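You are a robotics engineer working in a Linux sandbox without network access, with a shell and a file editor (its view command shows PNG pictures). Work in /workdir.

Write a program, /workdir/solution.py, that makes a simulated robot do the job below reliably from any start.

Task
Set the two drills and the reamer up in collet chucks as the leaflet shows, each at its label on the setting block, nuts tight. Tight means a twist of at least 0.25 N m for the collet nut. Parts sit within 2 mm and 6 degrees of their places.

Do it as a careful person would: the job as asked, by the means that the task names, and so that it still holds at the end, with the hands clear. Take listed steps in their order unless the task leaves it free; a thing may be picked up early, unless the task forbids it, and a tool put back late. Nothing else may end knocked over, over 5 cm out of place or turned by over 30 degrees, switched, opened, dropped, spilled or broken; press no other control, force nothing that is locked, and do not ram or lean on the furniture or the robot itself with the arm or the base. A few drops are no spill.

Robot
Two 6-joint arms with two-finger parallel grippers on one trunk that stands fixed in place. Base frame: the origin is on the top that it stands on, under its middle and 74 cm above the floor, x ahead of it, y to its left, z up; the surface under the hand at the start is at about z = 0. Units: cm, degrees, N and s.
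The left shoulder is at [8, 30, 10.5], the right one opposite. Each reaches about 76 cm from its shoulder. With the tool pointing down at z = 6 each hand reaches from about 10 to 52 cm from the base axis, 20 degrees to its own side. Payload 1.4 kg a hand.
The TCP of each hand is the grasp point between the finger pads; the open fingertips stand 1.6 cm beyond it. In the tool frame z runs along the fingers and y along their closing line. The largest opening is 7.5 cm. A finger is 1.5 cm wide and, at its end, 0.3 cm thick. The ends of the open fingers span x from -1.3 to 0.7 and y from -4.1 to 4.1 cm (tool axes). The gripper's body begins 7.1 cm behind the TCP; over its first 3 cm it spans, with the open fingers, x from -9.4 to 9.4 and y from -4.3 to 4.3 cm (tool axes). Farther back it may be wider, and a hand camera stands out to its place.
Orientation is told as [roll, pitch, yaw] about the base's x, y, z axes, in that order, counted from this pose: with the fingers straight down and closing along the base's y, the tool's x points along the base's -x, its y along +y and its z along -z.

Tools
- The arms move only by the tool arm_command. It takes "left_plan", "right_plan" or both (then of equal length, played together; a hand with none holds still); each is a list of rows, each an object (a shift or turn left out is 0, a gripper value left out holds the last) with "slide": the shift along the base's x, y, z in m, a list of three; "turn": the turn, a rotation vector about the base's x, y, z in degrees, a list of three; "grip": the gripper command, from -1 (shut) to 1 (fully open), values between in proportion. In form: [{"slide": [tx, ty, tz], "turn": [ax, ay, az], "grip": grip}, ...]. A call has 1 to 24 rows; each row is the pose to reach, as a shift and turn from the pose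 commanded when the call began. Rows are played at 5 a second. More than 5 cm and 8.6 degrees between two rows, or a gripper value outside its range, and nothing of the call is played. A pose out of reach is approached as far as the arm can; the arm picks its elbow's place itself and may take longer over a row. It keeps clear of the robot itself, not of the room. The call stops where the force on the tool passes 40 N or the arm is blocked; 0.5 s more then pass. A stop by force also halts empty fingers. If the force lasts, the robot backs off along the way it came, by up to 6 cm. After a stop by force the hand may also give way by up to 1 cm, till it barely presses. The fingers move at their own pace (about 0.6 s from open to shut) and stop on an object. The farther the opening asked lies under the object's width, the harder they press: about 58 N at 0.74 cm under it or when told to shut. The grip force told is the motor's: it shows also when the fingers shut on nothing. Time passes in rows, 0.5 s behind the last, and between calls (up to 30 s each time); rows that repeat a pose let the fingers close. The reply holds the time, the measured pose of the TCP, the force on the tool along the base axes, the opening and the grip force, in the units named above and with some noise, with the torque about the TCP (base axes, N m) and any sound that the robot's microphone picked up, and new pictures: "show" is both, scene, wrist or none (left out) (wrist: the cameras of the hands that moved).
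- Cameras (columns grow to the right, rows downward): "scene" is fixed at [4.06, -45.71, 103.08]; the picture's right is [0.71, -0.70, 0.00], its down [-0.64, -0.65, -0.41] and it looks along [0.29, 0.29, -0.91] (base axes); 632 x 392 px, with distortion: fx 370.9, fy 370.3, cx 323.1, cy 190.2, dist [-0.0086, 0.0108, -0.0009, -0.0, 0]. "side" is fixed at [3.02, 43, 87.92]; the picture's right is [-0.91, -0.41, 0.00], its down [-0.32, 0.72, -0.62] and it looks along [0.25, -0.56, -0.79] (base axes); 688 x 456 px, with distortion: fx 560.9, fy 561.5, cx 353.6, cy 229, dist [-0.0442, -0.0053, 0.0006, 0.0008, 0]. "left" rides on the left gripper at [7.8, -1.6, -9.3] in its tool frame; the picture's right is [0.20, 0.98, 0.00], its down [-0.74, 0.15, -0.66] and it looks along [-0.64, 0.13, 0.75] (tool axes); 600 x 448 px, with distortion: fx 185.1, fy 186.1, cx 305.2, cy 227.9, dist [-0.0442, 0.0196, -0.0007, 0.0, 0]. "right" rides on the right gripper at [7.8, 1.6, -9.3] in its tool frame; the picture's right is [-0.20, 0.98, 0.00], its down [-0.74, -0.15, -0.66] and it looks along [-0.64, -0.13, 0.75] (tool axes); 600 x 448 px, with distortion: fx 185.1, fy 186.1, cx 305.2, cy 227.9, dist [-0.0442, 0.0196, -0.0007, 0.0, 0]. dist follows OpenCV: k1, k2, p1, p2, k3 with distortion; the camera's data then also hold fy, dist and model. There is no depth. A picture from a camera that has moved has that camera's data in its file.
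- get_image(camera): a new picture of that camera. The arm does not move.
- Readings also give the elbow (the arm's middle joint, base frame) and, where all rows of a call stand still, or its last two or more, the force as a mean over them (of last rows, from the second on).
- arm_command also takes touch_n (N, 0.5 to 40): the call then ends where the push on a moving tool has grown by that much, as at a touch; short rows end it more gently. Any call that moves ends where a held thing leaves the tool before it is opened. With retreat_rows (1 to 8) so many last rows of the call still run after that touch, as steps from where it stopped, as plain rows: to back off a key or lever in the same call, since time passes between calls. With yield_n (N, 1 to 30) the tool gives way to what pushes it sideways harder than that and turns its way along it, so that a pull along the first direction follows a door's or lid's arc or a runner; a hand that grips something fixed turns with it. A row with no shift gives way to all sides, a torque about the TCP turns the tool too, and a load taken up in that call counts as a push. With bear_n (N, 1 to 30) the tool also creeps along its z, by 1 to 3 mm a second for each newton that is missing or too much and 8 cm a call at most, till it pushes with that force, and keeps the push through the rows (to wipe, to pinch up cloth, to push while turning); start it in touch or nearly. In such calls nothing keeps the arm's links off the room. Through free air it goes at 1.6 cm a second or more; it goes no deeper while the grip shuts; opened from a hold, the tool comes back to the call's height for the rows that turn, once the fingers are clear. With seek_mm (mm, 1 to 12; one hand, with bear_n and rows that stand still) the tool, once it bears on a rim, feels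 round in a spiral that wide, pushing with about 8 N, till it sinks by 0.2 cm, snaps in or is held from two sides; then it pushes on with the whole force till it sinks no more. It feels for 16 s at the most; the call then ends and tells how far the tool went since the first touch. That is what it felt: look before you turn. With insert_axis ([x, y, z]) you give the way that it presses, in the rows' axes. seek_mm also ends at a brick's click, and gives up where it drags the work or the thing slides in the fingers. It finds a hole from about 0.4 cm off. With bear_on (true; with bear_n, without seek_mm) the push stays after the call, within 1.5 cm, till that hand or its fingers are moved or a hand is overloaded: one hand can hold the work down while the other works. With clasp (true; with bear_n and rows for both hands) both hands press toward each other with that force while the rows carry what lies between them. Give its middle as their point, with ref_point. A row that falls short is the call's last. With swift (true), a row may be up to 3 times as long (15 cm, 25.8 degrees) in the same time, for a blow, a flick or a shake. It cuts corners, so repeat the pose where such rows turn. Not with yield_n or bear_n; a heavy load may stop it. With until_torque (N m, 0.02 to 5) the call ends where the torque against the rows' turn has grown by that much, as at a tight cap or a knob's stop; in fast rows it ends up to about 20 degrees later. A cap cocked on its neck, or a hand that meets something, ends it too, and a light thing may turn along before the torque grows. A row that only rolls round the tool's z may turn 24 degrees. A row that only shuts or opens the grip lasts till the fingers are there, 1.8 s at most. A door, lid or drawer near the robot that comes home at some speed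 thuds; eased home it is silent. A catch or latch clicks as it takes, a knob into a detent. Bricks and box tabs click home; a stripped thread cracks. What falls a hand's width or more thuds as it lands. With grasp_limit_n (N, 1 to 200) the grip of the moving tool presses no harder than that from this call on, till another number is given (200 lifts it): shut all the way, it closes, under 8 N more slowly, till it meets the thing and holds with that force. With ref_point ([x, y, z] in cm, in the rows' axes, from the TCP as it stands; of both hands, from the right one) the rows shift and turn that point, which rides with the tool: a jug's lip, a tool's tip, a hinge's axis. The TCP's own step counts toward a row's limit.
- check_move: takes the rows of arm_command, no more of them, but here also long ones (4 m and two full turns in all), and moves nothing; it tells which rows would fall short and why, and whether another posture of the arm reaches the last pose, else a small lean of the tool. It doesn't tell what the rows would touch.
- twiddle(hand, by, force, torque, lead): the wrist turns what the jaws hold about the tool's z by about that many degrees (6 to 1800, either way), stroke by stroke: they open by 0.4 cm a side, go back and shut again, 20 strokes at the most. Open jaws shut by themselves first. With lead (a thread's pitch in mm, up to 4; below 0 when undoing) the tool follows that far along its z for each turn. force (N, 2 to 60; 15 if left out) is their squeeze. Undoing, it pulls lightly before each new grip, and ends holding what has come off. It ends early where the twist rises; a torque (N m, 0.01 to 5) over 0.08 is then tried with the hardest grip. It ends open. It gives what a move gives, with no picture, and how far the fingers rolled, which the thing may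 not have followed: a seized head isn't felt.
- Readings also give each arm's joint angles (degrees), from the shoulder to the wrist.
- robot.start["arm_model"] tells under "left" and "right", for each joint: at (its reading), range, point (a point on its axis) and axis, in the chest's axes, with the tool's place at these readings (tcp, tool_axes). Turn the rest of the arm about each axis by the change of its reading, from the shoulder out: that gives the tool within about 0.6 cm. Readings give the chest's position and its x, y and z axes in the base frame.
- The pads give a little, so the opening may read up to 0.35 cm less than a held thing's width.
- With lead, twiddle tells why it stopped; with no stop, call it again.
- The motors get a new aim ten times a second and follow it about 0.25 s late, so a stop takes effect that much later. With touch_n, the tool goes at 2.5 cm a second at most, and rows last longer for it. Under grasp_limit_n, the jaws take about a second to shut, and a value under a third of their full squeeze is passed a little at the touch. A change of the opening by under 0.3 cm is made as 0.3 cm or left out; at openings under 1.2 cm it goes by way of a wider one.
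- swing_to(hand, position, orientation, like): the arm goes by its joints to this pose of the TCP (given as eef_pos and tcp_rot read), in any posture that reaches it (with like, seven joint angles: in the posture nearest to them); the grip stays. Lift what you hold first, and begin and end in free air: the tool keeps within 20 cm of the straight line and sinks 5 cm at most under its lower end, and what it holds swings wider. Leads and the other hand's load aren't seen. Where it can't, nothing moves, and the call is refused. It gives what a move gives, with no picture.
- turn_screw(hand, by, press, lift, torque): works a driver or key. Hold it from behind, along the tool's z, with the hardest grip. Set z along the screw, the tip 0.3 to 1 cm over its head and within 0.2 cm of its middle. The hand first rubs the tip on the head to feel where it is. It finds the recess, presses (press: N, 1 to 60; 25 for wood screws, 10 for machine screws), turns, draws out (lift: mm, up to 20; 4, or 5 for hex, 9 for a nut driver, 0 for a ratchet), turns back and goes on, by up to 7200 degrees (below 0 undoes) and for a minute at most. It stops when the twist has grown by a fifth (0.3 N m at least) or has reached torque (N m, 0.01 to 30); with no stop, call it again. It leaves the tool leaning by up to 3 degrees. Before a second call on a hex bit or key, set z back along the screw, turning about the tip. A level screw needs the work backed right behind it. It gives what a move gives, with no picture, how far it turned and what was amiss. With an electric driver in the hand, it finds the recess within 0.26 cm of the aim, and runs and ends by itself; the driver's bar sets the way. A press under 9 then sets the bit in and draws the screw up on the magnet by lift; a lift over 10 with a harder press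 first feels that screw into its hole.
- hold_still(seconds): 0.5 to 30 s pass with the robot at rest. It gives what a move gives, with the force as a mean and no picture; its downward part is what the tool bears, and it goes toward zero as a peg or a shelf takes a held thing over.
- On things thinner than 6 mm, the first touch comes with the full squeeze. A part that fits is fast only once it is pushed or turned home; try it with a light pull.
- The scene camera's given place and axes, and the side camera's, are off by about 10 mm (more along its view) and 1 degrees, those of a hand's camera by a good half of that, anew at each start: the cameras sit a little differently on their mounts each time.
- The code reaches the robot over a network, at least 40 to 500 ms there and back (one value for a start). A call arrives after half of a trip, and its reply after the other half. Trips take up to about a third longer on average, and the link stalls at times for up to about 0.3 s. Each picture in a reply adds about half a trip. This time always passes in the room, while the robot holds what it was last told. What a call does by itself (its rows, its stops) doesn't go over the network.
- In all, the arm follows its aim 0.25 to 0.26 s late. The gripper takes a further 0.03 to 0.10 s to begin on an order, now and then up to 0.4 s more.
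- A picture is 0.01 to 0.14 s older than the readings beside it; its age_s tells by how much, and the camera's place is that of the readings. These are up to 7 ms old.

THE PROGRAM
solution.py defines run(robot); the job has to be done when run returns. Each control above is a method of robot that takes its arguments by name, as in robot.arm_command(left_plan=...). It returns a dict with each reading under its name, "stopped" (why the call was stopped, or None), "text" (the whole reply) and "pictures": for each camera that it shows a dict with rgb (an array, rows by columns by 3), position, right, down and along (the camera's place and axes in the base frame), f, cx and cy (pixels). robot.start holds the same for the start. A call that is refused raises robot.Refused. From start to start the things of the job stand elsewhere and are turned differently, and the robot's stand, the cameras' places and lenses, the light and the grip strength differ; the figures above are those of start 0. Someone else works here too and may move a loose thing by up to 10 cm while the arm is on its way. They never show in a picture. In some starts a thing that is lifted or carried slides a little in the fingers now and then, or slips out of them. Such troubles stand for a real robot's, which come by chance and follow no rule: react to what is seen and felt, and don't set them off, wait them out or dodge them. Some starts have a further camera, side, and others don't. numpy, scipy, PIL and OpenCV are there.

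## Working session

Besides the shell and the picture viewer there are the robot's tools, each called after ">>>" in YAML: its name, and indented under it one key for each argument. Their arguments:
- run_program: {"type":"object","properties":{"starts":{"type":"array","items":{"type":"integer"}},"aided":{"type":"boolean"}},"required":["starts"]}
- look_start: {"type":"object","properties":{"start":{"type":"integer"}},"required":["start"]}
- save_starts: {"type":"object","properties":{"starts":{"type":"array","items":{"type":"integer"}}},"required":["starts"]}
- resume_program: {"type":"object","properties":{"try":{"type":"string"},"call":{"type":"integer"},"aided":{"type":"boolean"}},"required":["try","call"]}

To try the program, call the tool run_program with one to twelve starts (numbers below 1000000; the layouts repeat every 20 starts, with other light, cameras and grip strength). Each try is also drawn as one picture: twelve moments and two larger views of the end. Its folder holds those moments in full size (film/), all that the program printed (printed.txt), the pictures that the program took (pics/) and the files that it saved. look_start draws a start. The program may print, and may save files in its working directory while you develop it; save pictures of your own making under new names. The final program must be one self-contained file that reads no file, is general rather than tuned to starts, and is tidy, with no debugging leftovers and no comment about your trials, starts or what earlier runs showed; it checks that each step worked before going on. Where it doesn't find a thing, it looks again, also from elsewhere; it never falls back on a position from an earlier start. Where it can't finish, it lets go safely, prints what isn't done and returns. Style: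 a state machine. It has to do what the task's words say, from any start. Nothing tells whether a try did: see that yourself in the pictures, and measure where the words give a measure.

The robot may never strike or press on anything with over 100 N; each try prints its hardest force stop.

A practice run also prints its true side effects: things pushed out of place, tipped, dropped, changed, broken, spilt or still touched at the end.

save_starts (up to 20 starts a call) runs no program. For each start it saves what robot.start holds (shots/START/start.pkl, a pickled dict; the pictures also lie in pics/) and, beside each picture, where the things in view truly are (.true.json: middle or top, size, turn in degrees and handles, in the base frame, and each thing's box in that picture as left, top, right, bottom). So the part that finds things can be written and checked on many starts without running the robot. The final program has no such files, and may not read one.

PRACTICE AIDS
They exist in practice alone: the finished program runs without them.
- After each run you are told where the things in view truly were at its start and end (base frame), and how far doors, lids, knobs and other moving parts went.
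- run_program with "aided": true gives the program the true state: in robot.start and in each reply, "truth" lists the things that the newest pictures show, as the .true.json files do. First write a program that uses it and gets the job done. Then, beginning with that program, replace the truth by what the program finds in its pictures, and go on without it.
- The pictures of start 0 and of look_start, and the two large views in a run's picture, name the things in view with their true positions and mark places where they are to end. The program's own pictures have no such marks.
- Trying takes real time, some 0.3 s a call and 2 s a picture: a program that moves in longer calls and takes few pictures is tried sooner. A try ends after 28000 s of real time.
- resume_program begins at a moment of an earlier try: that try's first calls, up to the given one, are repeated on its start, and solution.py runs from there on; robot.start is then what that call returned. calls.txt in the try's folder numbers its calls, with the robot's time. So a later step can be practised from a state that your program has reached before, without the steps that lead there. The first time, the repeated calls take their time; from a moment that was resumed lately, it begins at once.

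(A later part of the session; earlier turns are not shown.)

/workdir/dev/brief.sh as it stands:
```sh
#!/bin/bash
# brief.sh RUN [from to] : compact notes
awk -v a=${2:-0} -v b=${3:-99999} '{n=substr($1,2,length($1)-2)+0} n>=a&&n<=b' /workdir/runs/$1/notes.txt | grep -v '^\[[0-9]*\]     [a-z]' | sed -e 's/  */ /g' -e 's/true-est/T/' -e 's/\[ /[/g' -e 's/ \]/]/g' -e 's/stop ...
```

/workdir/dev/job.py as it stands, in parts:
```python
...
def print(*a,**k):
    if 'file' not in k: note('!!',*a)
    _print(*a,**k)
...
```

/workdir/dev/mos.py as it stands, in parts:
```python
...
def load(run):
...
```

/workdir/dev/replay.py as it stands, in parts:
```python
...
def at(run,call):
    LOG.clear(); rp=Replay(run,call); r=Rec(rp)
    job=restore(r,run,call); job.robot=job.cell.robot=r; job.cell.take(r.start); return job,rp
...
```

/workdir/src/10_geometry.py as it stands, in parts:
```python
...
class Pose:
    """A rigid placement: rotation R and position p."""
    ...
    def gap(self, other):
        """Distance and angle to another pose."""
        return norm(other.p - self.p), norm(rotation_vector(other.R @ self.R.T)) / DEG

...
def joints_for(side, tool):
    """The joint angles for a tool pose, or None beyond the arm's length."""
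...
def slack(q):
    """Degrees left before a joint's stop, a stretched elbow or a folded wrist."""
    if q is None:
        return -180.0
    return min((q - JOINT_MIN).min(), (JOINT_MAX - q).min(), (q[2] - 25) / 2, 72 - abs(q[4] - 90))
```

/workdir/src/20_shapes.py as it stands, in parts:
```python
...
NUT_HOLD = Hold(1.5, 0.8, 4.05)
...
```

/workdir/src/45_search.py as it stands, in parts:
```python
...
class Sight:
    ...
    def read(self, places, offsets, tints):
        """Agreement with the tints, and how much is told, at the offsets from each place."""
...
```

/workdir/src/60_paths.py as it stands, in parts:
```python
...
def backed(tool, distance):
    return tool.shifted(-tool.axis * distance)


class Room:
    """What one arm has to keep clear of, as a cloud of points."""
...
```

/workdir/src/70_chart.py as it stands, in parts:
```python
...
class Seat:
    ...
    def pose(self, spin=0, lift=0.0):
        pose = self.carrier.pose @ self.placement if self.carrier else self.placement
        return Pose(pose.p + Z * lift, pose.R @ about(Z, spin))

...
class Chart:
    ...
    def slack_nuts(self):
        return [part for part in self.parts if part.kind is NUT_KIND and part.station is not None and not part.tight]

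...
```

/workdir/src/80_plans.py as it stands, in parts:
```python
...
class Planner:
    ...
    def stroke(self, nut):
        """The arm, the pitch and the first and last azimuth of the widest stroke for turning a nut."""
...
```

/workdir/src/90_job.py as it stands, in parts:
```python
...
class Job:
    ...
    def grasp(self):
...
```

>>> run_program:
  starts: [101,102,104,105,106,108]
  aided: true

```text
start 101: the program ran to its end; ended at 889 s after 264 calls; force stops 0; side effects: none; picture: runs/019_start101/film.png
truly, at the start (base frame, cm): collet chuck middle [44.8, 30.8, 4.5], turned 89.0 degrees; large collet middle [26.6, -44.7, 1.8], turned 48.0 degrees; spot drill middle [46.5, -48.7, 5.7], turned -71.0 degrees; collet chuck middle [49.9, 14.1, 4.5], turned -115.0 degrees; small collet middle [18.5, -56.4, 1.8], turned -85.0 degrees; twist drill middle [42.5, -37.0, 5.7], turned -71.0 degrees; collet chuck middle [39.0, 4.2, 5.1], turned -90.0 degrees; medium collet middle [24.5, -35.9, 1.8], turned -168.0 degrees; reamer middle [44.5, -42.8, 5.7], turned -71.0 degrees; collet nut middle [20.3, 21.2, 1.3], turned -146.0 degrees; collet nut middle [26.6, 13.7, 1.3], turned -179.0 degrees; collet nut middle [22.8, 6.1, 1.3], turned -73.0 degrees; drill stand middle [41.6, -43.8, 1.7], turned -71.0 degrees; chuck stand middle [39.0, 12.0, 2.3], turned -90.0 degrees; safety goggles middle [64.0, 35.0, 3.7], turned -70.0 degrees; notebook middle [61.0, -68.0, 0.7], turned -102.0 degrees
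truly, at the end (base frame, cm): collet chuck middle [31.0, -18.0, 5.3], turned 88.0 degrees; large collet middle [31.0, -9.5, 9.2], turned 106.0 degrees; spot drill middle [31.0, -9.5, 11.7], turned -11.0 degrees; collet chuck middle [31.0, -9.5, 5.3], turned -92.0 degrees; small collet middle [31.0, -17.9, 9.2], turned 4.0 degrees; twist drill middle [31.0, -17.9, 11.7], turned -41.0 degrees; collet chuck middle [31.0, -26.5, 5.3], turned -92.0 degrees; medium collet middle [31.0, -26.5, 9.2], turned -143.0 degrees; reamer middle [31.0, -26.5, 11.7], turned -74.0 degrees; collet nut middle [31.0, -9.5, 10.0], turned 163.0 degrees; collet nut middle [31.0, -18.0, 10.0], turned 118.0 degrees; collet nut middle [31.0, -26.5, 10.0], turned -156.0 degrees; drill stand middle [41.6, -43.8, 1.7], turned -71.0 degrees
grasp: the reamer is not where it was

start 102: the program ran to its end; ended at 1052 s after 275 calls; force stops 2, the hardest at 46 N; side effects: none; picture: runs/019_start102/film.png
truly, at the start (base frame, cm): collet chuck middle [32.3, 14.4, 4.5], turned -1.0 degrees; large collet middle [55.5, -52.0, 1.8], turned 28.0 degrees; spot drill middle [71.7, -26.0, 5.7], turned -32.0 degrees; collet chuck middle [24.5, 4.5, 5.1], turned -39.0 degrees; small collet middle [58.0, -39.8, 1.8], turned -7.0 degrees; twist drill middle [61.2, -19.5, 5.7], turned -32.0 degrees; collet chuck middle [37.1, 7.5, 4.5], turned -135.0 degrees; medium collet middle [51.7, -46.5, 1.8], turned -126.0 degrees; reamer middle [66.4, -22.7, 5.7], turned -32.0 degrees; collet nut middle [9.8, 14.1, 1.3], turned 23.0 degrees; collet nut middle [17.3, -14.4, 1.3], turned -158.0 degrees; collet nut middle [20.6, -4.9, 1.3], turned -159.0 degrees; safety goggles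 middle [27.6, 41.7, 3.7], turned -25.0 degrees; drill stand middle [64.9, -25.3, 1.7], turned -32.0 degrees; chuck stand middle [24.5, 4.5, 2.3], turned -39.0 degrees; leaflet middle [65.1, 3.9, 13.3], turned -46.0 degrees
truly, at the end (base frame, cm): collet chuck middle [41.7, -19.1, 5.3], turned -45.0 degrees; large collet middle [35.7, -13.1, 9.2], turned 86.0 degrees; spot drill middle [35.7, -13.1, 11.7], turned -18.0 degrees; collet chuck middle [47.8, -25.1, 5.3], turned -45.0 degrees; small collet middle [41.7, -19.1, 9.2], turned 53.0 degrees; twist drill middle [41.7, -19.1, 11.7], turned -17.0 degrees; collet chuck middle [35.7, -13.1, 5.3], turned 135.0 degrees; medium collet middle [47.8, -25.1, 9.2], turned -109.0 degrees; reamer middle [47.8, -25.0, 11.7], turned -76.0 degrees; collet nut middle [9.8, 14.1, 1.3], turned 23.0 degrees; collet nut middle [17.3, -14.4, 1.3], turned -158.0 degrees; collet nut middle [47.8, -25.1, 10.6], turned 142.0 degrees; safety goggles middle [27.6, 41.7, 3.7], turned -25.0 degrees
approach: the small collet is not where it was
search: the left arm was stopped on its way: stopped in row 20 (left hand): the force on the tool passed its limit at 44 N (the readings are from after the stop); the commanded pose is now the measured one
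inspect: the left arm was stopped on its way: stopped in row 22 (left hand): the arm was blocked; the commanded pose is now the measured one
search: the left arm was stopped on its way: stopped in row 11 (left hand): the force on the tool passed its limit at 46 N (the readings are from after the stop); the commanded pose is now the measured one
tighten: no free way for the right arm
tighten: no free way for the right arm
tighten: no free way for the right arm
tighten: no free way for the right arm
tighten: no free way for the right arm
tighten: no free way for the right arm
tighten: no free way for the right arm
tighten: no free way for the right arm
tighten: no free way for the right arm
tighten: no free way for the right arm
tighten: no free way for the right arm
tighten: no free way for the right arm
tighten: no free way for the right arm
Not done at the red label: no nut is set in
Not done at the blue label: no nut is set in
Not done at the yellow label: the nut is not tight

start 104: the program ran to its end; ended at 824 s after 262 calls; force stops 0; side effects: none; picture: runs/019_start104/film.png
truly, at the start (base frame, cm): collet chuck middle [44.9, 24.7, 4.5], turned 87.0 degrees; large collet middle [11.7, -47.6, 1.8], turned 165.0 degrees; spot drill middle [37.0, -53.2, 5.7], turned -90.0 degrees; collet chuck middle [40.3, 6.4, 5.1], turned -95.0 degrees; small collet middle [29.2, -60.4, 1.8], turned -87.0 degrees; twist drill middle [37.0, -40.8, 5.7], turned -90.0 degrees; collet chuck middle [39.6, -1.3, 5.1], turned -95.0 degrees; medium collet middle [24.4, -38.2, 1.8], turned 105.0 degrees; reamer middle [37.0, -47.0, 5.7], turned -90.0 degrees; collet nut middle [31.2, 17.3, 1.3], turned -118.0 degrees; collet nut middle [22.5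, 18.0, 1.3], turned 98.0 degrees; collet nut middle [26.5, 4.0, 1.3], turned 129.0 degrees; drill stand middle [34.0, -47.0, 1.7], turned -90.0 degrees; safety goggles middle [64.0, 35.0, 3.7], turned -70.0 degrees; chuck stand middle [40.3, 6.4, 2.3], turned -95.0 degrees; leaflet middle [60.6, -25.7, 13.3], turned -89.0 degrees
truly, at the end (base frame, cm): collet chuck middle [31.0, -9.5, 5.3], turned 88.0 degrees; large collet middle [31.0, -9.5, 9.2], turned -62.0 degrees; spot drill middle [31.0, -9.5, 11.7], turned -17.0 degrees; collet chuck middle [31.0, -18.0, 5.3], turned -92.0 degrees; small collet middle [31.0, -18.0, 9.2], turned -13.0 degrees; twist drill middle [31.0, -18.0, 11.7], turned -32.0 degrees; collet chuck middle [31.0, -26.5, 5.3], turned -92.0 degrees; medium collet middle [31.0, -26.5, 9.2], turned 148.0 degrees; reamer middle [31.0, -26.5, 11.7], turned -32.0 degrees; collet nut middle [31.0, -9.5, 10.0], turned -156.0 degrees; collet nut middle [31.0, -18.0, 10.0], turned 20.0 degrees; collet nut middle [31.0, -26.5, 10.0], turned 46.0 degrees; drill stand middle [34.0, -47.0, 1.7], turned -90.0 degrees
insert: the reamer does not go in

start 105: the program ran to its end; ended at 1168 s after 395 calls; force stops 0; side effects: none; picture: runs/019_start105/film.png
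truly, at the start (base frame, cm): collet chuck middle [51.2, 11.3, 4.5], turned 167.0 degrees; large collet middle [30.0, -46.4, 2.2], turned -108.0 degrees; spot drill middle [33.9, -54.2, 5.7], turned -108.0 degrees; collet chuck middle [21.6, 4.9, 2.1], turned 85.0 degrees; small collet middle [13.0, -56.4, 1.8], turned 90.0 degrees; twist drill middle [37.6, -42.4, 5.7], turned -108.0 degrees; collet chuck middle [41.1, -16.7, 4.5], turned 34.0 degrees; medium collet middle [16.4, -33.0, 1.8], turned -31.0 degrees; reamer middle [35.7, -48.3, 5.7], turned -108.0 degrees; collet nut middle [17.0, 20.4, 1.3], turned 30.0 degrees; collet nut middle [15.8, 9.3, 1.3], turned 161.0 degrees; collet nut middle [15.2, -0.6, 1.3], turned 55.0 degrees; drill stand middle [32.9, -47.4, 1.7], turned -108.0 degrees; safety goggles middle [59.0, 30.0, 3.7], turned -70.0 degrees; chuck stand middle [33.8, 9.5, 2.3], turned -94.0 degrees; leaflet middle [58.6, -30.3, 13.3], turned -83.0 degrees
truly, at the end (base frame, cm): collet chuck middle [26.0, -23.0, 5.3], turned 88.0 degrees; large collet middle [26.0, -14.5, 9.2], turned -49.0 degrees; spot drill middle [26.0, -14.5, 11.7], turned -37.0 degrees; collet chuck middle [26.0, -31.5, 5.3], turned -92.0 degrees; small collet middle [26.0, -23.0, 9.2], turned 178.0 degrees; twist drill middle [26.0, -23.0, 11.7], turned -82.0 degrees; collet chuck middle [26.0, -14.5, 5.3], turned 88.0 degrees; medium collet middle [26.0, -31.5, 9.2], turned -81.0 degrees; reamer middle [26.0, -31.5, 11.7], turned -79.0 degrees; collet nut middle [26.0, -14.5, 10.0], turned -22.0 degrees; collet nut middle [26.0, -23.0, 10.0], turned 81.0 degrees; collet nut middle [26.0, -31.5, 10.0], turned -42.0 degrees; drill stand middle [32.9, -47.4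, 1.7], turned -108.0 degrees
carry: the chuck has slipped out of the fingers
release: the chuck does not sit in its place
insert: the right arm cannot reach along its way
grasp: the chuck has slipped out of the fingers
grasp: the hand does not get to the medium collet
grasp: the hand does not get to the medium collet
grasp: the hand does not get to the medium collet
grasp: the hand does not get to the medium collet
grasp: the hand does not get to the medium collet
grasp: the hand does not get to the medium collet
grasp: the hand does not get to the medium collet

start 106: the program ran to its end; ended at 767 s after 249 calls; force stops 0; side effects: none; picture: runs/019_start106/film.png
truly, at the start (base frame, cm): collet chuck middle [36.5, 5.7, 4.5], turned 62.0 degrees; large collet middle [27.6, -60.2, 1.8], turned 174.0 degrees; spot drill middle [41.3, -57.5, 5.7], turned -113.0 degrees; collet chuck middle [46.6, 4.0, 5.1], turned -92.0 degrees; small collet middle [20.4, -62.6, 1.8], turned -20.0 degrees; twist drill middle [46.1, -46.1, 5.7], turned -113.0 degrees; collet chuck middle [46.3, -3.7, 5.1], turned -92.0 degrees; medium collet middle [19.7, -32.2, 1.8], turned 136.0 degrees; reamer middle [43.7, -51.8, 5.7], turned -113.0 degrees; collet nut middle [16.3, 19.7, 1.3], turned 11.0 degrees; collet nut middle [14.7, -4.0, 1.3], turned -156.0 degrees; collet nut middle [29.6, -8.6, 1.3], turned -83.0 degrees; safety goggles middle [64.0, 25.0, 3.7], turned -70.0 degrees; drill stand middle [40.9, -50.6, 1.7], turned -113.0 degrees; leaflet middle [65.3, -31.1, 13.3], turned -91.0 degrees; chuck stand middle [46.6, 4.0, 2.3], turned -92.0 degrees
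truly, at the end (base frame, cm): collet chuck middle [31.0, -36.5, 5.3], turned -92.0 degrees; large collet middle [31.0, -19.5, 9.2], turned -98.0 degrees; spot drill middle [31.0, -19.5, 11.7], turned -54.0 degrees; collet chuck middle [31.0, -19.5, 5.3], turned -92.0 degrees; small collet middle [31.0, -28.0, 9.2], turned 39.0 degrees; twist drill middle [31.0, -28.0, 11.7], turned -84.0 degrees; collet chuck middle [31.0, -28.0, 5.3], turned -92.0 degrees; medium collet middle [31.0, -36.5, 9.2], turned 178.0 degrees; reamer middle [31.0, -36.5, 11.7], turned -101.0 degrees; collet nut middle [31.0, -28.0, 10.0], turned -83.0 degrees; collet nut middle [31.0, -36.5, 10.0], turned 91.0 degrees; collet nut middle [31.0, -19.5, 10.0], turned -169.0 degrees; drill stand middle [40.9, -50.6, 1.7], turned -113.0 degrees

start 108: the program ran to its end; ended at 1130 s after 344 calls; force stops 0; side effects: none; picture: runs/019_start108/film.png
truly, at the start (base frame, cm): collet chuck middle [58.6, 16.2, 4.5], turned 19.0 degrees; large collet middle [30.8, -46.0, 1.8], turned -153.0 degrees; spot drill middle [43.4, -49.9, 5.7], turned -99.0 degrees; collet chuck middle [37.1, 11.8, 5.1], turned -95.0 degrees; small collet middle [39.9, -60.0, 1.8], turned -97.0 degrees; twist drill middle [45.4, -37.6, 5.7], turned -99.0 degrees; collet chuck middle [40.2, -7.0, 4.5], turned 49.0 degrees; medium collet middle [26.9, -34.9, 1.8], turned 178.0 degrees; reamer middle [44.4, -43.7, 5.7], turned -99.0 degrees; collet nut middle [25.0, 25.1, 1.3], turned -81.0 degrees; collet nut middle [17.9, 2.1, 1.3], turned -140.0 degrees; collet nut middle [18.2, -8.8, 1.3], turned 173.0 degrees; drill stand middle [41.4, -43.3, 1.7], turned -99.0 degrees; chuck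 stand middle [37.1, 11.8, 2.3], turned -95.0 degrees; safety goggles middle [64.0, 35.0, 3.7], turned -70.0 degrees; notebook middle [61.0, -68.0, 0.7], turned -102.0 degrees
truly, at the end (base frame, cm): collet chuck middle [31.0, -18.0, 5.3], turned -92.0 degrees; large collet middle [31.0, -9.5, 9.2], turned -92.0 degrees; spot drill middle [31.0, -9.5, 11.7], turned -25.0 degrees; collet chuck middle [31.0, -9.5, 5.3], turned -92.0 degrees; small collet middle [31.0, -18.0, 9.2], turned -22.0 degrees; twist drill middle [31.0, -18.0, 11.7], turned -55.0 degrees; collet chuck middle [31.0, -26.5, 5.3], turned 88.0 degrees; medium collet middle [31.0, -26.5, 9.2], turned -170.0 degrees; reamer middle [31.0, -26.5, 11.7], turned -84.0 degrees; collet nut middle [31.0, -9.5, 10.0], turned -163.0 degrees; collet nut middle [31.0, -26.5, 10.0], turned 126.0 degrees; collet nut middle [31.0, -18.0, 10.0], turned 108.0 degrees; drill stand middle [41.4, -43.3, 1.7], turned -99.0 degrees
approach: the large collet is not where it was
```

```bash
cd /workdir; grep -n '!!\|!seek\|!rim\|END' runs/019_start102/notes.txt | cut -c1-130 | head -24; dev/brief.sh 019_start102 | awk '/small collet is not where/{f=1} f&&n++<70'
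```

```text
163:[68] !! approach: the small collet is not where it was
477:[163] !! search: the left arm was stopped on its way: stopped in row 20 (left hand): the force on the tool passed its limit at
518:[168] !! inspect: the left arm was stopped on its way: stopped in row 22 (left hand): the arm was blocked; the commanded pose 
596:[196] !! search: the left arm was stopped on its way: stopped in row 11 (left hand): the force on the tool passed its limit at
781:[274] !! tighten: no free way for the right arm
785:[274] !! tighten: no free way for the right arm
789:[274] !! tighten: no free way for the right arm
793:[274] !! tighten: no free way for the right arm
797:[274] !! tighten: no free way for the right arm
801:[274] !! tighten: no free way for the right arm
805:[274] !! tighten: no free way for the right arm
809:[274] !! tighten: no free way for the right arm
813:[274] !! tighten: no free way for the right arm
817:[274] !! tighten: no free way for the right arm
821:[274] !! tighten: no free way for the right arm
825:[274] !! tighten: no free way for the right arm
829:[274] !! tighten: no free way for the right arm
832:[274] !! Not done at the red label: no nut is set in
833:[274] !! Not done at the blue label: no nut is set in
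834:[274] !! Not done at the yellow label: the nut is not tight
835:[275] END t=1052 cpu=189 rss=612
[68] !! approach: the small collet is not where it was
[68] == RECOVER t=223
[71] grip p [31.02 41.18 7.55] w 6.1 F [-0.53 -0.11 0.07] T [0. 0. 0.01]
[74] hints [array([27.8 , 2.8 , 5.63]), array([36.2, 14.8, 1.]), array([40.4, 7. , 1.]), array([2. , -73.4, 1.]), array([45.2, -20.6, 5.8])]
[74] == SEARCH t=233
[74] == INSPECT t=233
[75] peer [36.2 14.8 1.] from [23.11 17.88 20.35]
[78] peer [36.2 14.8 1.] from [26.15 0.65 16.85]
[78] examine [36.2 14.8 1.] 2 -0.7 small collet [39.8 13.9 1.12] tilt 82
[78] == SEARCH t=252
[78] == INSPECT t=252
[81] peer [32.04 49.5 1.13] from [19.39 36.95 16.44]
[82] peer [32.04 49.5 1.13] from [11.82 55.12 21.79]
[82] examine [32.04 49.5 1.13] 2 -0.26 small collet [35.64 45.9 1.12] tilt 82
[83] peer [35.64 45.9 1.12] from [28.11 29.6 16.36]
[84] peer [35.64 45.9 1.12] from [33.63 25.08 21.45]
[84] examine [35.64 45.9 1.12] 4 -0.24 small collet [33.84 48. 1.12] tilt 82
[84] == SEARCH t=280
[84] == INSPECT t=280
[85] peer [35.04 47.55 1.13] from [15.86 38.81 21.64]
[86] peer [35.04 47.55 1.13] from [23.68 24.68 15.52]
[86] examine [35.04 47.55 1.13] 2 -0.27 small collet [36.54 43.95 1.12] tilt 82
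[87] peer [36.54 43.95 1.12] from [12.19 51.07 15.52]
[89] peer [36.54 43.95 1.12] from [35.09 26.08 16.5]
[89] examine [36.54 43.95 1.12] 4 -0.24 small collet [33.84 45.15 1.75] tilt 0
[89] == SEARCH t=305
[89] == INSPECT t=305
[90] peer [34.4 44.5 1.] from [18. 36.99 16.35]
[91] peer [34.4 44.5 1.] from [31.67 19.09 15.32]
[91] examine [34.4 44.5 1.] 2 -0.21 small collet [36.8 45.1 1.12] tilt 82
[92] peer [36.8 45.1 1.12] from [21.81 30.5 21.57]
[93] peer [36.8 45.1 1.12] from [11.39 43.48 15.58]
[93] examine [36.8 45.1 1.12] 4 -0.19 small collet [36.5 45.1 1.12] tilt 82
[93] == SEARCH t=325
[93] == INSPECT t=325
[94] peer [40.4 7. 1.] from [29.44 14.37 20.35]
[98] peer [40.4 7. 1.] from [30.62 -7.2 16.53]
[98] examine [40.4 7. 1.] 2 -0.26 small collet [44. 10.6 1.12] tilt 82
[102] peer [44. 10.6 1.12] from [40.18 23.11 20.51]
[106] peer [44. 10.6 1.12] from [39.69 -6.19 16.59]
[106] examine [44. 10.6 1.12] 4 -0.16 small collet [46.1 11.5 1.75] tilt 180
[106] == SEARCH t=384
[106] == INSPECT t=384
[109] peer [27.8 2.8 5.63] from [17.3 9.42 21.12]
[112] peer [27.8 2.8 5.63] from [20.88 -6.52 21.02]
[112] examine [27.8 2.8 5.63] 2 -0.15 small collet [30.8 3.1 1.75] tilt 180
[116] peer [30.8 3.1 1.75] from [36.06 15.55 21.23]
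[117] peer [30.8 3.1 1.75] from [26.24 20.28 16.99]
[117] examine [30.8 3.1 1.75] 4 -0.32 small collet [33.8 -0.5 1.12] tilt 82
[117] == SEARCH t=437
[117] == INSPECT t=437
[118] peer [38.32 43.24 1.13] from [22.11 35.58 16.36]
[121] peer [38.32 43.24 1.13] from [30.37 7.45 13.75]
[121] examine [38.32 43.24 1.13] 2 -0.26 small collet [36.52 46.24 1.12] tilt 82
[124] peer [36.52 46.24 1.12] from [12.01 53.45 15.59]
[125] peer [36.52 46.24 1.12] from [17.83 28.34 30.09]
[125] examine [36.52 46.24 1.12] 4 -0.21 small collet [35.92 45.94 1.12] tilt 82
[125] == SEARCH t=485
[125] == INSPECT t=485
[127] peer [45.2 -20.6 5.8] from [33.59 -23.01 21.3]
[130] peer [45.2 -20.6 5.8] from [40.45 -3.08 13.28]
[130] examine [45.2 -20.6 5.8] 2 -0.29 small collet [48.2 -21.5 1.12] tilt 82
[133] peer [48.2 -21.5 1.12] from [39.28 -12.32 20.61]
[134] peer [48.2 -21.5 1.12] from [43.75 -38.2 16.59]
[134] examine [48.2 -21.5 1.12] 4 -0.18 small collet [49.7 -23.3 1.12] tilt 82
[134] == SEARCH t=534
[134] == INSPECT t=534
[136] peer [2. -73.4 1.] from [5.61 -61.16 20.6]
[137] peer [2. -73.4 1.] from [-10.32 -61.22 16.51]
[137] examine [2. -73.4 1.] 2 -0.69 small collet [-1.6 -74.9 1.12] tilt 82
```

View /workdir/runs/019_start102/film.png

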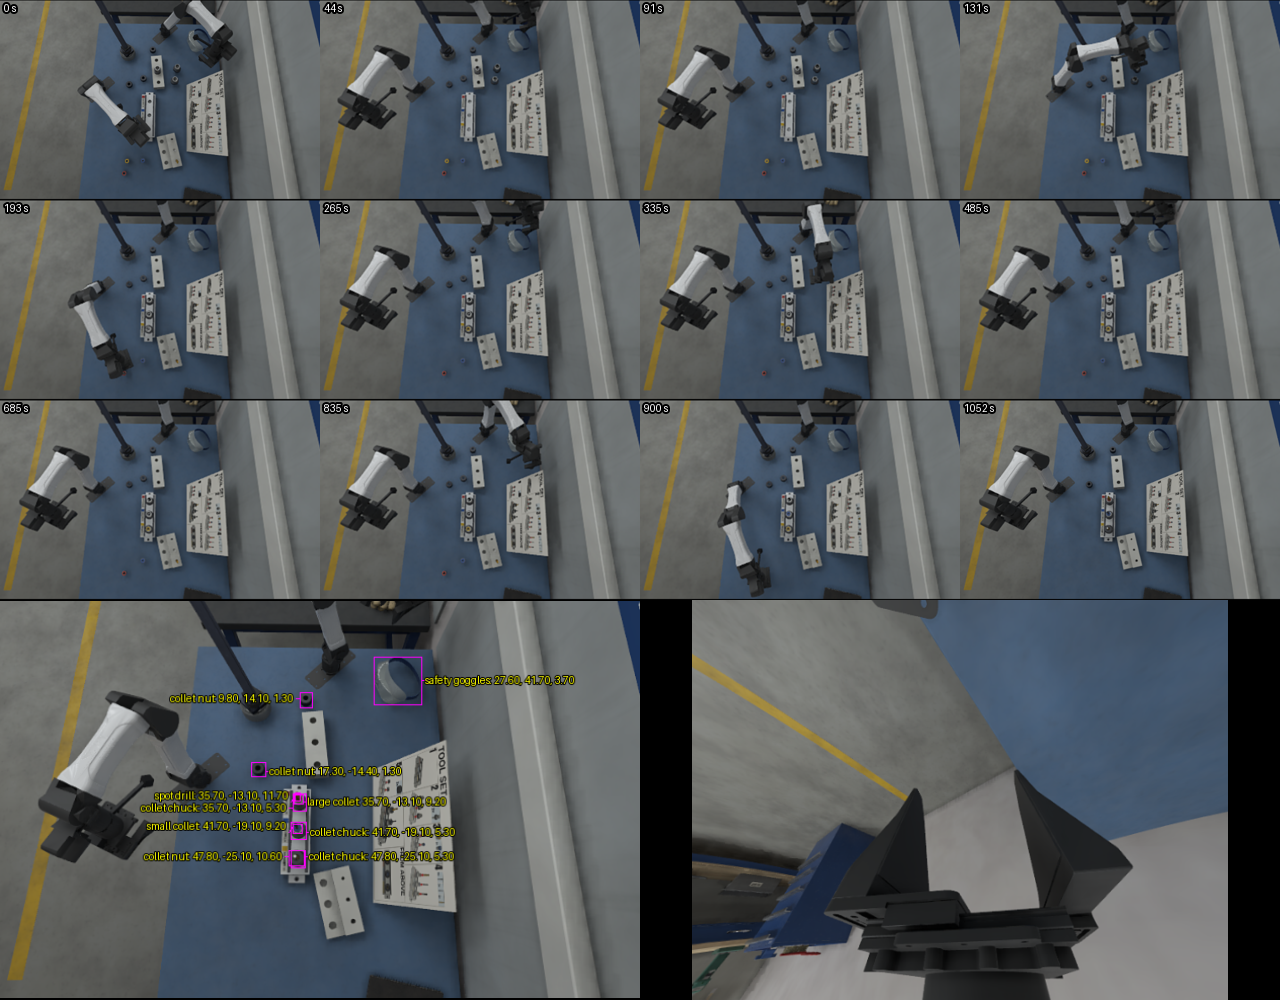

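```bash
cd /workdir && sed -n 1,32p runs/019_start102/notes.txt | cut -c1-170; W=130 dev/brief.sh 019_start102 160 170 | head -40;  W=130 dev/brief.sh 019_start102 194 205 | head -30; W=170 dev/brief.sh 019_start102 272 274 | head -12
```

```text
[0] == SURVEY t=0 cpu=3
[9]   hints []
[9] == SEARCH t=27 cpu=5
[9]     block [ 40.85 -19.47   2.79] yaw -45.0 tilt 0.0 
[9]     leaflet [65.09  4.39 13.25] yaw -46.2 tilt 0.0 
[9]     wall [72.24 11.24 25.  ] yaw -44.9 tilt 0.0 
[9]     tool stand [ 64.48 -25.06   1.69] yaw -31.7 tilt 0.0 
[9]     chuck stand [24.18  4.62  2.32] yaw 140.8 tilt 0.0 
[9]     spot drill [ 71.34 -25.76   5.54] yaw 0.0 tilt 0.0 true-est [ 0.36 -0.24  0.16] yaw -32.0 tilt 0
[9]     twist drill [ 60.78 -19.25   5.54] yaw 0.0 tilt 0.0 true-est [ 0.42 -0.25  0.16] yaw -32.0 tilt 0
[9]     reamer [ 66.06 -22.51   5.54] yaw 0.0 tilt 0.0 true-est [ 0.34 -0.19  0.16] yaw -32.0 tilt 0
[9]     chuck [36.8  7.6  4.5] yaw 96.0 tilt 0.0 true-est [ 0.3 -0.1  0. ] yaw -135.0 tilt 0
[9]     chuck [32.  14.5  4.5] yaw 174.0 tilt 0.0 true-est [ 0.3 -0.1  0. ] yaw -1.0 tilt 0
[9]     chuck [24.18  4.62  5.12] yaw 51.0 tilt 0.0 true-est [ 0.32 -0.12 -0.02] yaw -39.0 tilt 0
[9]     large collet [ 55.4  -51.8    1.75] yaw 0.0 tilt 0.0 true-est [ 0.1  -0.2   0.05] yaw 28.0 tilt 0
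[9]     medium collet [ 51.65 -46.25   1.75] yaw 0.0 tilt 0.0 true-est [ 0.05 -0.25  0.05] yaw -126.0 tilt 0
[9]     nut [20.45 -4.7   1.25] yaw 0.0 tilt 0.0 true-est [ 0.15 -0.2   0.05] yaw -159.0 tilt 0
[9]     nut [ 17.   -14.15   1.25] yaw 0.0 tilt 0.0 true-est [ 0.3  -0.25  0.05] yaw -158.0 tilt 0
[9]     nut [ 9.8  14.05  1.25] yaw 0.0 tilt 0.0 true-est [0.   0.05 0.05] yaw 23.0 tilt 0
[9] == INSPECT t=27 cpu=19
[10]   peer [29.88 49.77  1.13] from [17.41 37.01 16.51]
[11]   peer [29.88 49.77  1.13] from [12.52 54.38 16.38]
[11]   examine [29.88 49.77  1.13] 2 -0.27 small collet [33.48 46.47  1.75] tilt 0
[13]   peer [33.48 46.47  1.75] from [32.01 28.68 17.05]
[14]   peer [33.48 46.47  1.75] from [21.02 33.81 16.94]
[14]   examine [33.48 46.47  1.75] 4 -0.23 small collet [34.68 47.67  1.12] tilt 82
[14] == SEARCH t=61 cpu=23
[14]     block [ 40.85 -19.48   2.79] yaw -45.0 tilt 0.0 
[14]     leaflet [65.09  4.39 13.25] yaw -46.2 tilt 0.0 
[14]     wall [72.24 11.24 25.  ] yaw -44.9 tilt 0.0 
[14]     tool stand [ 64.47 -25.09   1.69] yaw -31.8 tilt 0.0 
[14]     chuck stand [24.2   4.63  2.32] yaw 140.8 tilt 0.0 true-est [ 0.3  -0.13 -0.02] yaw -39.0 tilt 0
[160] peer [23.72 -62.34 1.13] from [18.67 -50.65 20.61]
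[161] peer [23.72 -62.34 1.13] from [30.9 -63.88 23.16]
[161] examine [23.72 -62.34 1.13] 2 -0.58 small collet [26.42 -60.54 1.12] tilt 82
[161] == SEARCH t=668
[163] stopped: row 20 (left hand): the force on the tool passed its limit at 44 N (the reading
[163] !! search: the left arm was stopped on its way: row 20 (left hand): the force on the tool passed its limit at 44 N (the read
[163] == RECOVER t=680
[165] hints [array([27.8 , 2.8 , 5.63]), array([36.2, 14.8, 1.]), array([40.4, 7. , 1.]), array([2. , -73.4, 1.]), array([45.2, -2
[165] == SEARCH t=685
[166] peer [46. 38. 0.] from [32.3 24.38 18.07]
[166] == SEARCH t=692
[166] == INSPECT t=692
[167] peer [26.15 52.04 1.13] from [18.61 35.62 16.19]
[168] stopped: row 22 (left hand): the arm was blocked; the commanded pose is now the measured
[168] !! inspect: the left arm was stopped on its way: row 22 (left hand): the arm was blocked; the commanded pose is now the meas
[168] == RECOVER t=703
[170] hints [array([27.8 , 2.8 , 5.63]), array([36.2, 14.8, 1.]), array([40.4, 7. , 1.]), array([2. , -73.4, 1.]), array([45.2, -2
[170] == SEARCH t=708
[170] == INSPECT t=708
[194] peer [56. 38. 0.] from [36.96 20.05 15.01]
[194] == SEARCH t=835
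[196] stopped: row 11 (left hand): the force on the tool passed its limit at 46 N (the reading
[196] !! search: the left arm was stopped on its way: row 11 (left hand): the force on the tool passed its limit at 46 N (the read
[196] == RECOVER t=846
[199] hints [array([27.8 , 2.8 , 5.63]), array([36.2, 14.8, 1.]), array([40.4, 7. , 1.]), array([2. , -73.4, 1.]), array([45.2, -2
[199] == SEARCH t=853
[199] == INSPECT t=853
[200] peer [57.65 -39.8 1.85] from [42.03 -32.5 17.32]
[201] peer [57.65 -39.8 1.85] from [43.43 -49.78 17.44]
[201] examine [57.65 -39.8 1.85] 2 0.52 small collet [57.65 -39.8 1.75] tilt 0
[201] accept small collet [57.65 -39.76 1.75] yaw 0.0 tilt 0.0 T [0.35 -0.04 0.05] yaw -7.0 tilt 0 0.0
[201] == SEARCH t=864
[201] == CHOOSE t=864
[201] plan right small collet [57.65 -39.76 1.75] yaw 0.0 tilt 0.0 T [0.35 -0.04 0.05] yaw -7.0 tilt 0 -> 1 pitch 25 tilt 25
[201] == APPROACH t=864
[202] track small collet [57.68 -39.84 1.76] yaw -0.0 tilt 0.1 T [0.32 0.04 0.04] yaw -7.0 tilt 0 sup 0.62 len 250 off 0.8
[202] resemblance small collet 0.78
[202] == GRASP t=869
[203] track small collet [57.67 -39.86 1.76] yaw -0.0 tilt 0.1 T [0.33 0.06 0.04] yaw -7.0 tilt 0 sup 0.60 len 274 off 1.2
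[203] resemblance small collet 0.77
[204] play p [57.25 -39.79 3.68] w 4.61 F [1.15 -0.3 0.2] T [0.01 -0.01 0.04]
[205] grip p [57.3 -39.77 3.8] w 2.42 F [-1.48 0.24 0.13] T [-0.03 -0.04 -0.02]
[272] play p [47.3 -24.89 11.47] w 4.03 F [1.1 0.5 3.9] T [-0.16 -0.05 0.02]
[272] load [0.07 0.01 0.5] True F [1.1 0.5 3.9] w 4.03
[272] == RELEASE t=1040
[273] grip p [47.35 -24.91 11.39] w 6.14 F [0.52 0.18 0.55] T [0. -0.02 -0.02]
[274] track nut [47.52 -24.95 10.56] yaw -59.5 tilt 0.3 T [0.28 -0.15 0.04] yaw 142.0 tilt 0 sup 0.61 len 201 off 0.5
[274] == CHOOSE t=1044
[274] == TIGHTEN t=1044
[274] !! tighten: no free way for the right arm
[274] == RECOVER t=1044
[274] == CHOOSE t=1044
[274] == TIGHTEN t=1044
[274] !! tighten: no free way for the right arm
```

```bash
cd /workdir && sed -n 33,52p runs/019_start102/notes.txt | cut -c1-170; grep -n 'small collet' runs/019_start102/notes.txt | sed -n 3,7p | cut -c1-170; cat > dev/x.py <<'EOF'
exec(open('/workdir/dev/replay.py').read())
L=load('019_start102')
for i in (163,168,196):
    o=L[i][2]; print(i,o['left_eef_pos'],o['left_tcp_rot'],o['left_joint angles'],o['left_elbow'],o['left_contact_force'])
job,rp=at('019_start102',274)
nut=job.chart.slack_nuts[0]; arm,pitch,first,last_=job.planner.stroke(nut); print(arm.name,pitch,first,last_)
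tool=Pose(nut.pose.p)@NUT_HOLD.grasp((first+last_)/2,pitch)
for d in (0,2,3.5,5,7):
    q=arm.linkage.joints_for(backed(tool,d)); print(d,slack(q),q is not None and Room(arm).gap(q,6.15))
print(Room(arm).gap(arm.linkage.q,arm.width),slack(arm.linkage.q),arm.pose.p)
EOF
python3 dev/x.py; python3 dev/mos.py 019_start102 3 0.7 0l 0s 9s 10l 11l 14l
```

```text
[14]     spot drill [ 71.34 -25.76   5.54] yaw 0.0 tilt 0.0 true-est [ 0.36 -0.24  0.16] yaw -32.0 tilt 0
[14]     twist drill [ 60.78 -19.25   5.54] yaw 0.0 tilt 0.0 true-est [ 0.42 -0.25  0.16] yaw -32.0 tilt 0
[14]     reamer [ 66.06 -22.51   5.54] yaw 0.0 tilt 0.0 true-est [ 0.34 -0.19  0.16] yaw -32.0 tilt 0
[14]     chuck [36.8  7.6  4.5] yaw 96.0 tilt 0.0 true-est [ 0.3 -0.1  0. ] yaw -135.0 tilt 0
[14]     chuck [32.  14.5  4.5] yaw 174.0 tilt 0.0 true-est [ 0.3 -0.1  0. ] yaw -1.0 tilt 0
[14]     chuck [24.18  4.62  5.12] yaw 51.0 tilt 0.0 true-est [ 0.32 -0.12 -0.02] yaw -39.0 tilt 0
[14]     large collet [ 55.4  -51.8    1.75] yaw 0.0 tilt 0.0 true-est [ 0.1  -0.2   0.05] yaw 28.0 tilt 0
[14]     medium collet [ 51.65 -46.25   1.75] yaw 0.0 tilt 0.0 true-est [ 0.05 -0.25  0.05] yaw -126.0 tilt 0
[14]     nut [20.45 -4.7   1.25] yaw 0.0 tilt 0.0 true-est [ 0.15 -0.2   0.05] yaw -159.0 tilt 0
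[14]     nut [ 17.   -14.15   1.25] yaw 0.0 tilt 0.0 true-est [ 0.3  -0.25  0.05] yaw -158.0 tilt 0
[14]     nut [ 9.8  14.05  1.25] yaw 0.0 tilt 0.0 true-est [0.   0.05 0.05] yaw 23.0 tilt 0
[14] == INSPECT t=61 cpu=25
[15]   peer [35.75 46.75  1.75] from [16.66 38.21 22.24]
[16]   peer [35.75 46.75  1.75] from [33.64 25.98 22.26]
[16]   examine [35.75 46.75  1.75] 2 -0.19 small collet [33.05 48.85  1.12] tilt 82
[17]   peer [33.05 48.85  1.12] from [ 7.55 47.07 15.63]
[18]   peer [33.05 48.85  1.12] from [21.83 26.04 15.34]
[18]   examine [33.05 48.85  1.12] 4 -0.22 small collet [32.75 46.75  1.75] tilt 0
[18] == SEARCH t=83 cpu=30
[18]     block [ 40.85 -19.48   2.79] yaw -45.0 tilt 0.0 
47:[16]   examine [35.75 46.75  1.75] 2 -0.19 small collet [33.05 48.85  1.12] tilt 82
50:[18]   examine [33.05 48.85  1.12] 4 -0.22 small collet [32.75 46.75  1.75] tilt 0
68:[18]     small collet [34.4  44.5   1.75] yaw 0.0 tilt 0.0 true-est [ 23.6  -84.3    0.05] yaw -7.0 tilt 0
160:[66]    plan left small collet [34.4  44.5   1.75] yaw 0.0 tilt 0.0 true-est [ 23.6  -84.3    0.05] yaw -7.0 tilt 0 -> 1 pitch 45 tilt 45
162:[68]   track small collet [34.4  44.5   1.75] yaw 0.0 tilt 0.0 true-est [ 23.6  -84.3    0.05] yaw -7.0 tilt 0 NOFIT
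163 [27.93, 55.85, 15.43] [3.9, -64.6, -25.7] [-72.5, 13.0, 0.0, 96.2, 79.0, 25.6, -100.9] [8.41, 37.62, 36.2] [0.2, -2.3, 0.5]
168 [25.35, 53.37, 17.79] [-6.5, -4.1, 123.5] [-57.4, 4.4, 0.0, 87.7, 80.3, 91.1, 65.8] [8.18, 33.4, 36.82] [-0.4, -0.7, 0.3]
196 [25.81, 56.65, 18.85] [1.0, -55.1, -22.6] [-72.9, 12.7, 0.0, 84.0, 89.3, 35.2, -98.1] [8.28, 37.5, 36.31] [-7.5, -4.1, 1.4]
right 8 86.90758258638317 -3.0924174136168228
0 7.312772253523562 1.0777207668396556
2 2.099316263020299 1.077734361258633
3.5 -2.337941897437915 1.7203530039383204
5 -7.624278778841898 2.51988602300806
7 -180.0 False
1.3321385674526647 26.912652901552534 [ 45.97 -24.96  14.45]
```

View /workdir/v/o.png

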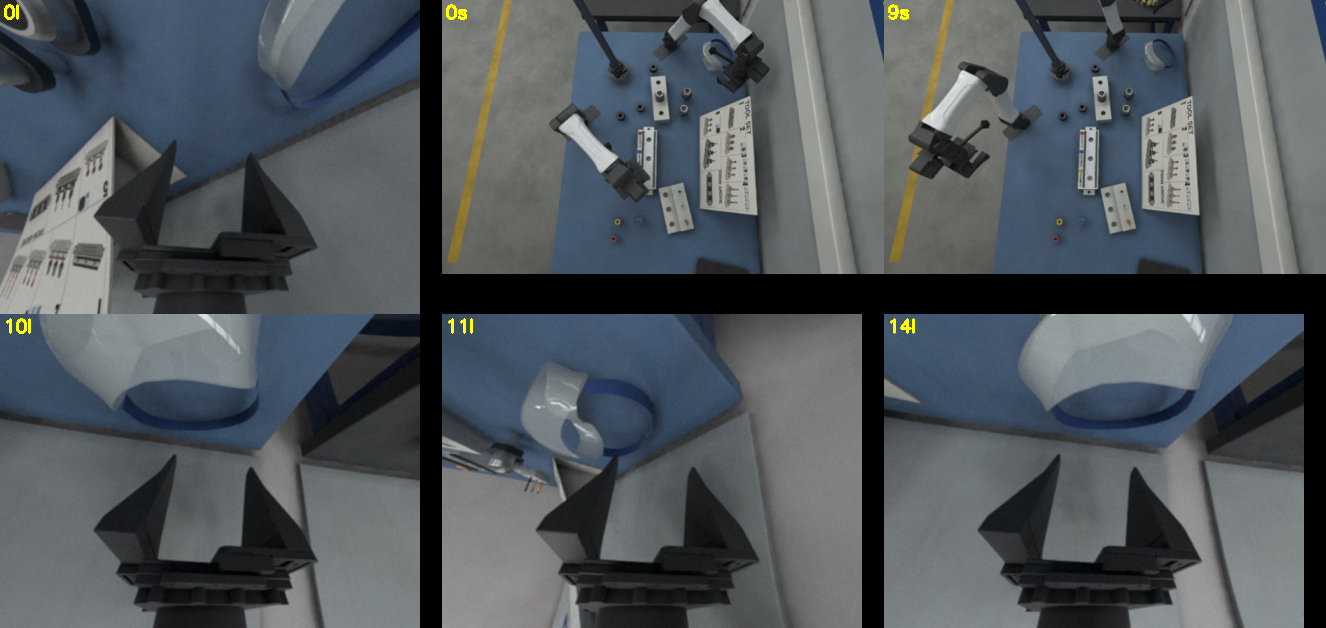

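```bash
cd /workdir && grep -n '!!\|!seek\|!rim' runs/019_start10[14568]/notes.txt | cut -c14-110 | tr '\n' ';' ; echo; dev/brief.sh 019_start104 | awk '/plan right reamer/{f=1} f&&n++<66' | grep -v resembl
```

```text
t101/notes.txt:162:[86] !! grasp: the reamer is not where it was;t101/notes.txt:294:[132] !rim spot drill [31.45 -9.43 16.13] yaw 61.9 tilt 0.4 true-est [-0.35  0;t101/notes.txt:298:[133] !seek 4 True;t104/notes.txt:180:[94] !rim reamer [ 30.76 -26.34  16.25] yaw 14.5 tilt 2.8 true-est [-0.26 -0.0;t104/notes.txt:183:[95] !seek 4 False;t104/notes.txt:191:[100] !rim reamer [ 30.65 -26.35  16.12] yaw 14.4 tilt 4.0 true-est [-0.15 -0.;t104/notes.txt:199:[105] !rim reamer [ 30.34 -26.34  16.04] yaw 14.4 tilt 5.6 true-est [ 0.16 -0.;t104/notes.txt:203:[106] !seek 5.5 False;t104/notes.txt:204:[106] !! insert: the reamer does not go in;t105/notes.txt:105:[46] !! carry: the chuck has slipped out of the fingers;t105/notes.txt:172:[66] !! release: the chuck does not sit in its place;t105/notes.txt:271:[108] !! insert: the right arm cannot reach along its way;t105/notes.txt:299:[121] !! grasp: the chuck has slipped out of the fingers;t105/notes.txt:374:[148] !! grasp: the hand does not get to the medium collet;t105/notes.txt:388:[156] !! grasp: the hand does not get to the medium collet;t105/notes.txt:402:[164] !! grasp: the hand does not get to the medium collet;t105/notes.txt:416:[171] !! grasp: the hand does not get to the medium collet;t105/notes.txt:430:[178] !! grasp: the hand does not get to the medium collet;t105/notes.txt:444:[185] !! grasp: the hand does not get to the medium collet;t105/notes.txt:458:[193] !! grasp: the hand does not get to the medium collet;t108/notes.txt:356:[148] !! approach: the large collet is not where it was;
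[83] plan right reamer [36.6 -46.91 5.53] yaw 0.0 tilt 0.0 T [0.4 -0.09 0.17] yaw -90.0 tilt 0 -> 2 pitch 15 tilt 15
[83] == APPROACH t=226
[84] track reamer [36.88 -47.01 5.53] yaw 0.0 tilt 0.5 T [0.12 0.01 0.17] yaw -90.0 tilt 0 sup 0.73 len 108 off 0.7
[84] == GRASP t=230
[85] track reamer [36.86 -47.01 5.54] yaw 0.0 tilt 1.1 T [0.14 0.01 0.16] yaw -90.0 tilt 0 sup 0.72 len 135 off 1.2
[86] play p [36.9 -46.89 7.16] w 2.94 F [-0.27 0.12 0.4] T [0.02 0. 0.01]
[87] grip p [36.89 -46.88 7.13] w 0.88 F [-0.72 0.45 0.23] T [0.04 -0.02 -0.02]
[88] track reamer [36.79 -46.96 9.5] yaw -0.1 tilt 1.1 T [0.21 -0.04 0.2] yaw -90.0 tilt 0 sup 0.80 len 98 off 1.6
[88] == CARRY t=238
[89] track reamer [30.53 -26.16 17.57] yaw 15.0 tilt 9.3 T [0.07 -0.14 0.43] yaw -75.0 tilt 1 sup 0.71 len 118 off 2.5
[89] == INSERT t=242
[92] load [0.04 4.81 0.28] F [0.72 -0.38 0.27] w 0.88
[93] stopped: row 6 (right hand): the force on the tool changed by as much as was asked; the 
[93] play p [30.23 -26.28 17.57] w 0.88 F [-0.8 0.7 0.5] T [-0.02 0. -0.01]
[93] load [0.13 4.02 0.28] False F [-0.8 0.7 0.5] w 0.88
[94] stopped: row 3 (right hand): the force on the tool changed by as much as was asked; the 
[94] play p [30.2 -26.29 17.58] w 0.88 F [-1.5 -1.6 1.4] T [0.01 -0.04 0.03]
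[94] load [0.11 4.01 0.15] False F [-1.5 -1.6 1.4] w 0.88
[94] !rim reamer [30.76 -26.34 16.25] yaw 14.5 tilt 2.8 T [-0.26 -0.06 -0.15] yaw -76.0 tilt 11
[95] play p [30.17 -26.12 17.52] w 0.88 F [-1.89 -0.18 6.84] T [-0.02 0.04 0.]
[95] load [0.09 4.57 2.1] False F [-1.89 -0.18 6.84] w 0.88
[95] !seek 4 False
[98] load [0.06 4.89 0.05] F [-0.8 -0.38 -1.26] w 0.88
[99] stopped: row 4 (right hand): the force on the tool changed by as much as was asked; the 
[99] play p [30.07 -26.27 17.56] w 0.88 F [-0.9 -0.5 0.1] T [-0.02 -0.01 0.03]
[99] load [0.05 4.6 0.37] False F [-0.9 -0.5 0.1] w 0.88
[100] stopped: row 3 (right hand): the force on the tool changed by as much as was asked; the 
[100] play p [30.11 -26.21 17.56] w 0.88 F [-2. -0.4 1.5] T [0. 0.03 -0.02]
[100] load [0.04 4.6 0.42] False F [-2. -0.4 1.5] w 0.88
[100] !rim reamer [30.65 -26.35 16.12] yaw 14.4 tilt 4.0 T [-0.15 -0.05 -0.12] yaw -76.0 tilt 13
[103] load [0.05 4.86 0.19] F [0.25 0.15 0.02] w 0.88
[104] stopped: row 4 (right hand): the force on the tool changed by as much as was asked; the 
[104] play p [30.17 -26.24 17.58] w 0.88 F [-0.1 0.8 1.2] T [-0.01 0.01 0.]
[104] load [0.02 4.44 0.1] False F [-0.1 0.8 1.2] w 0.88
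[105] stopped: row 4 (right hand): the force on the tool changed by as much as was asked; the 
[105] play p [30.11 -26.19 17.55] w 0.88 F [-1. 0.7 1.5] T [-0.05 0. -0.01]
[105] load [0.04 4.43 0.18] False F [-1. 0.7 1.5] w 0.88
[105] !rim reamer [30.34 -26.34 16.04] yaw 14.4 tilt 5.6 T [0.16 -0.06 -0.04] yaw -76.0 tilt 10
[106] stopped: row 2 (right hand): it sank and bears again, or is held from two sides; the com
[106] play p [29.77 -26.47 16.99] w 0.88 F [-1.72 0.27 6.58] T [-0.01 0.04 0.01]
[106] load [0.22 3.84 5.37] False F [-1.72 0.27 6.58] w 0.88
[106] !seek 5.5 False
[106] !! insert: the reamer does not go in
[106] == RECOVER t=296
[107] == CARRY t=298
[108] track reamer [30.68 -26.54 17.73] yaw 58.7 tilt 2.6 T [0.02 -0.26 -0.03] yaw -32.0 tilt 5 sup 0.71 len 91 off 0.9
[108] == INSERT t=300
[110] load [0.05 4.82 0.21] F [1.06 -0.26 0.07] w 0.88
[111] stopped: row 14 (right hand): the force on the tool changed by as much as was asked; the
[111] play p [30.63 -26.24 13.19] w 0.88 F [-1.3 -0.6 -1.3] T [-0.02 0.02 0.]
[111] load [0.16 -0.02 0.15] True F [-1.3 -0.6 -1.3] w 0.88
[111] == RELEASE t=307
[112] grip p [30.63 -26.32 13.19] w 2.98 F [-0.07 0.02 0.07] T [0.04 -0.02 0.]
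[113] track reamer [30.83 -26.32 11.71] yaw 59.7 tilt 0.1 T [0.27 -0.18 -0.01] yaw -30.0 tilt 0 sup 0.81 len 110 off 2.4
[113] == CHOOSE t=310
[113] plan right twist drill [36.62 -40.71 5.53] yaw 0.0 tilt 0.0 T [0.38 -0.09 0.17] yaw -90.0 tilt 0 -> 1 pitch 15 tilt 15
[113] == APPROACH t=310
[114] track twist drill [36.69 -40.73 5.53] yaw 0.0 tilt 0.3 T [0.31 -0.07 0.17] yaw -90.0 tilt 0 sup 0.65 len 103 off 0.2
[114] == GRASP t=315
[115] track twist drill [36.71 -40.75 5.54] yaw 0.0 tilt 0.4 T [0.29 -0.05 0.16] yaw -90.0 tilt 0 sup 0.67 len 131 off 1.5
[116] play p [36.74 -40.7 7.21] w 2.69 F [-0.82 0.17 0.25] T [-0.01 0.03 -0.01]
[117] grip p [36.75 -40.75 7.17] w 0.67 F [-0.35 0.04 0.2] T [0. 0. -0.04]
```

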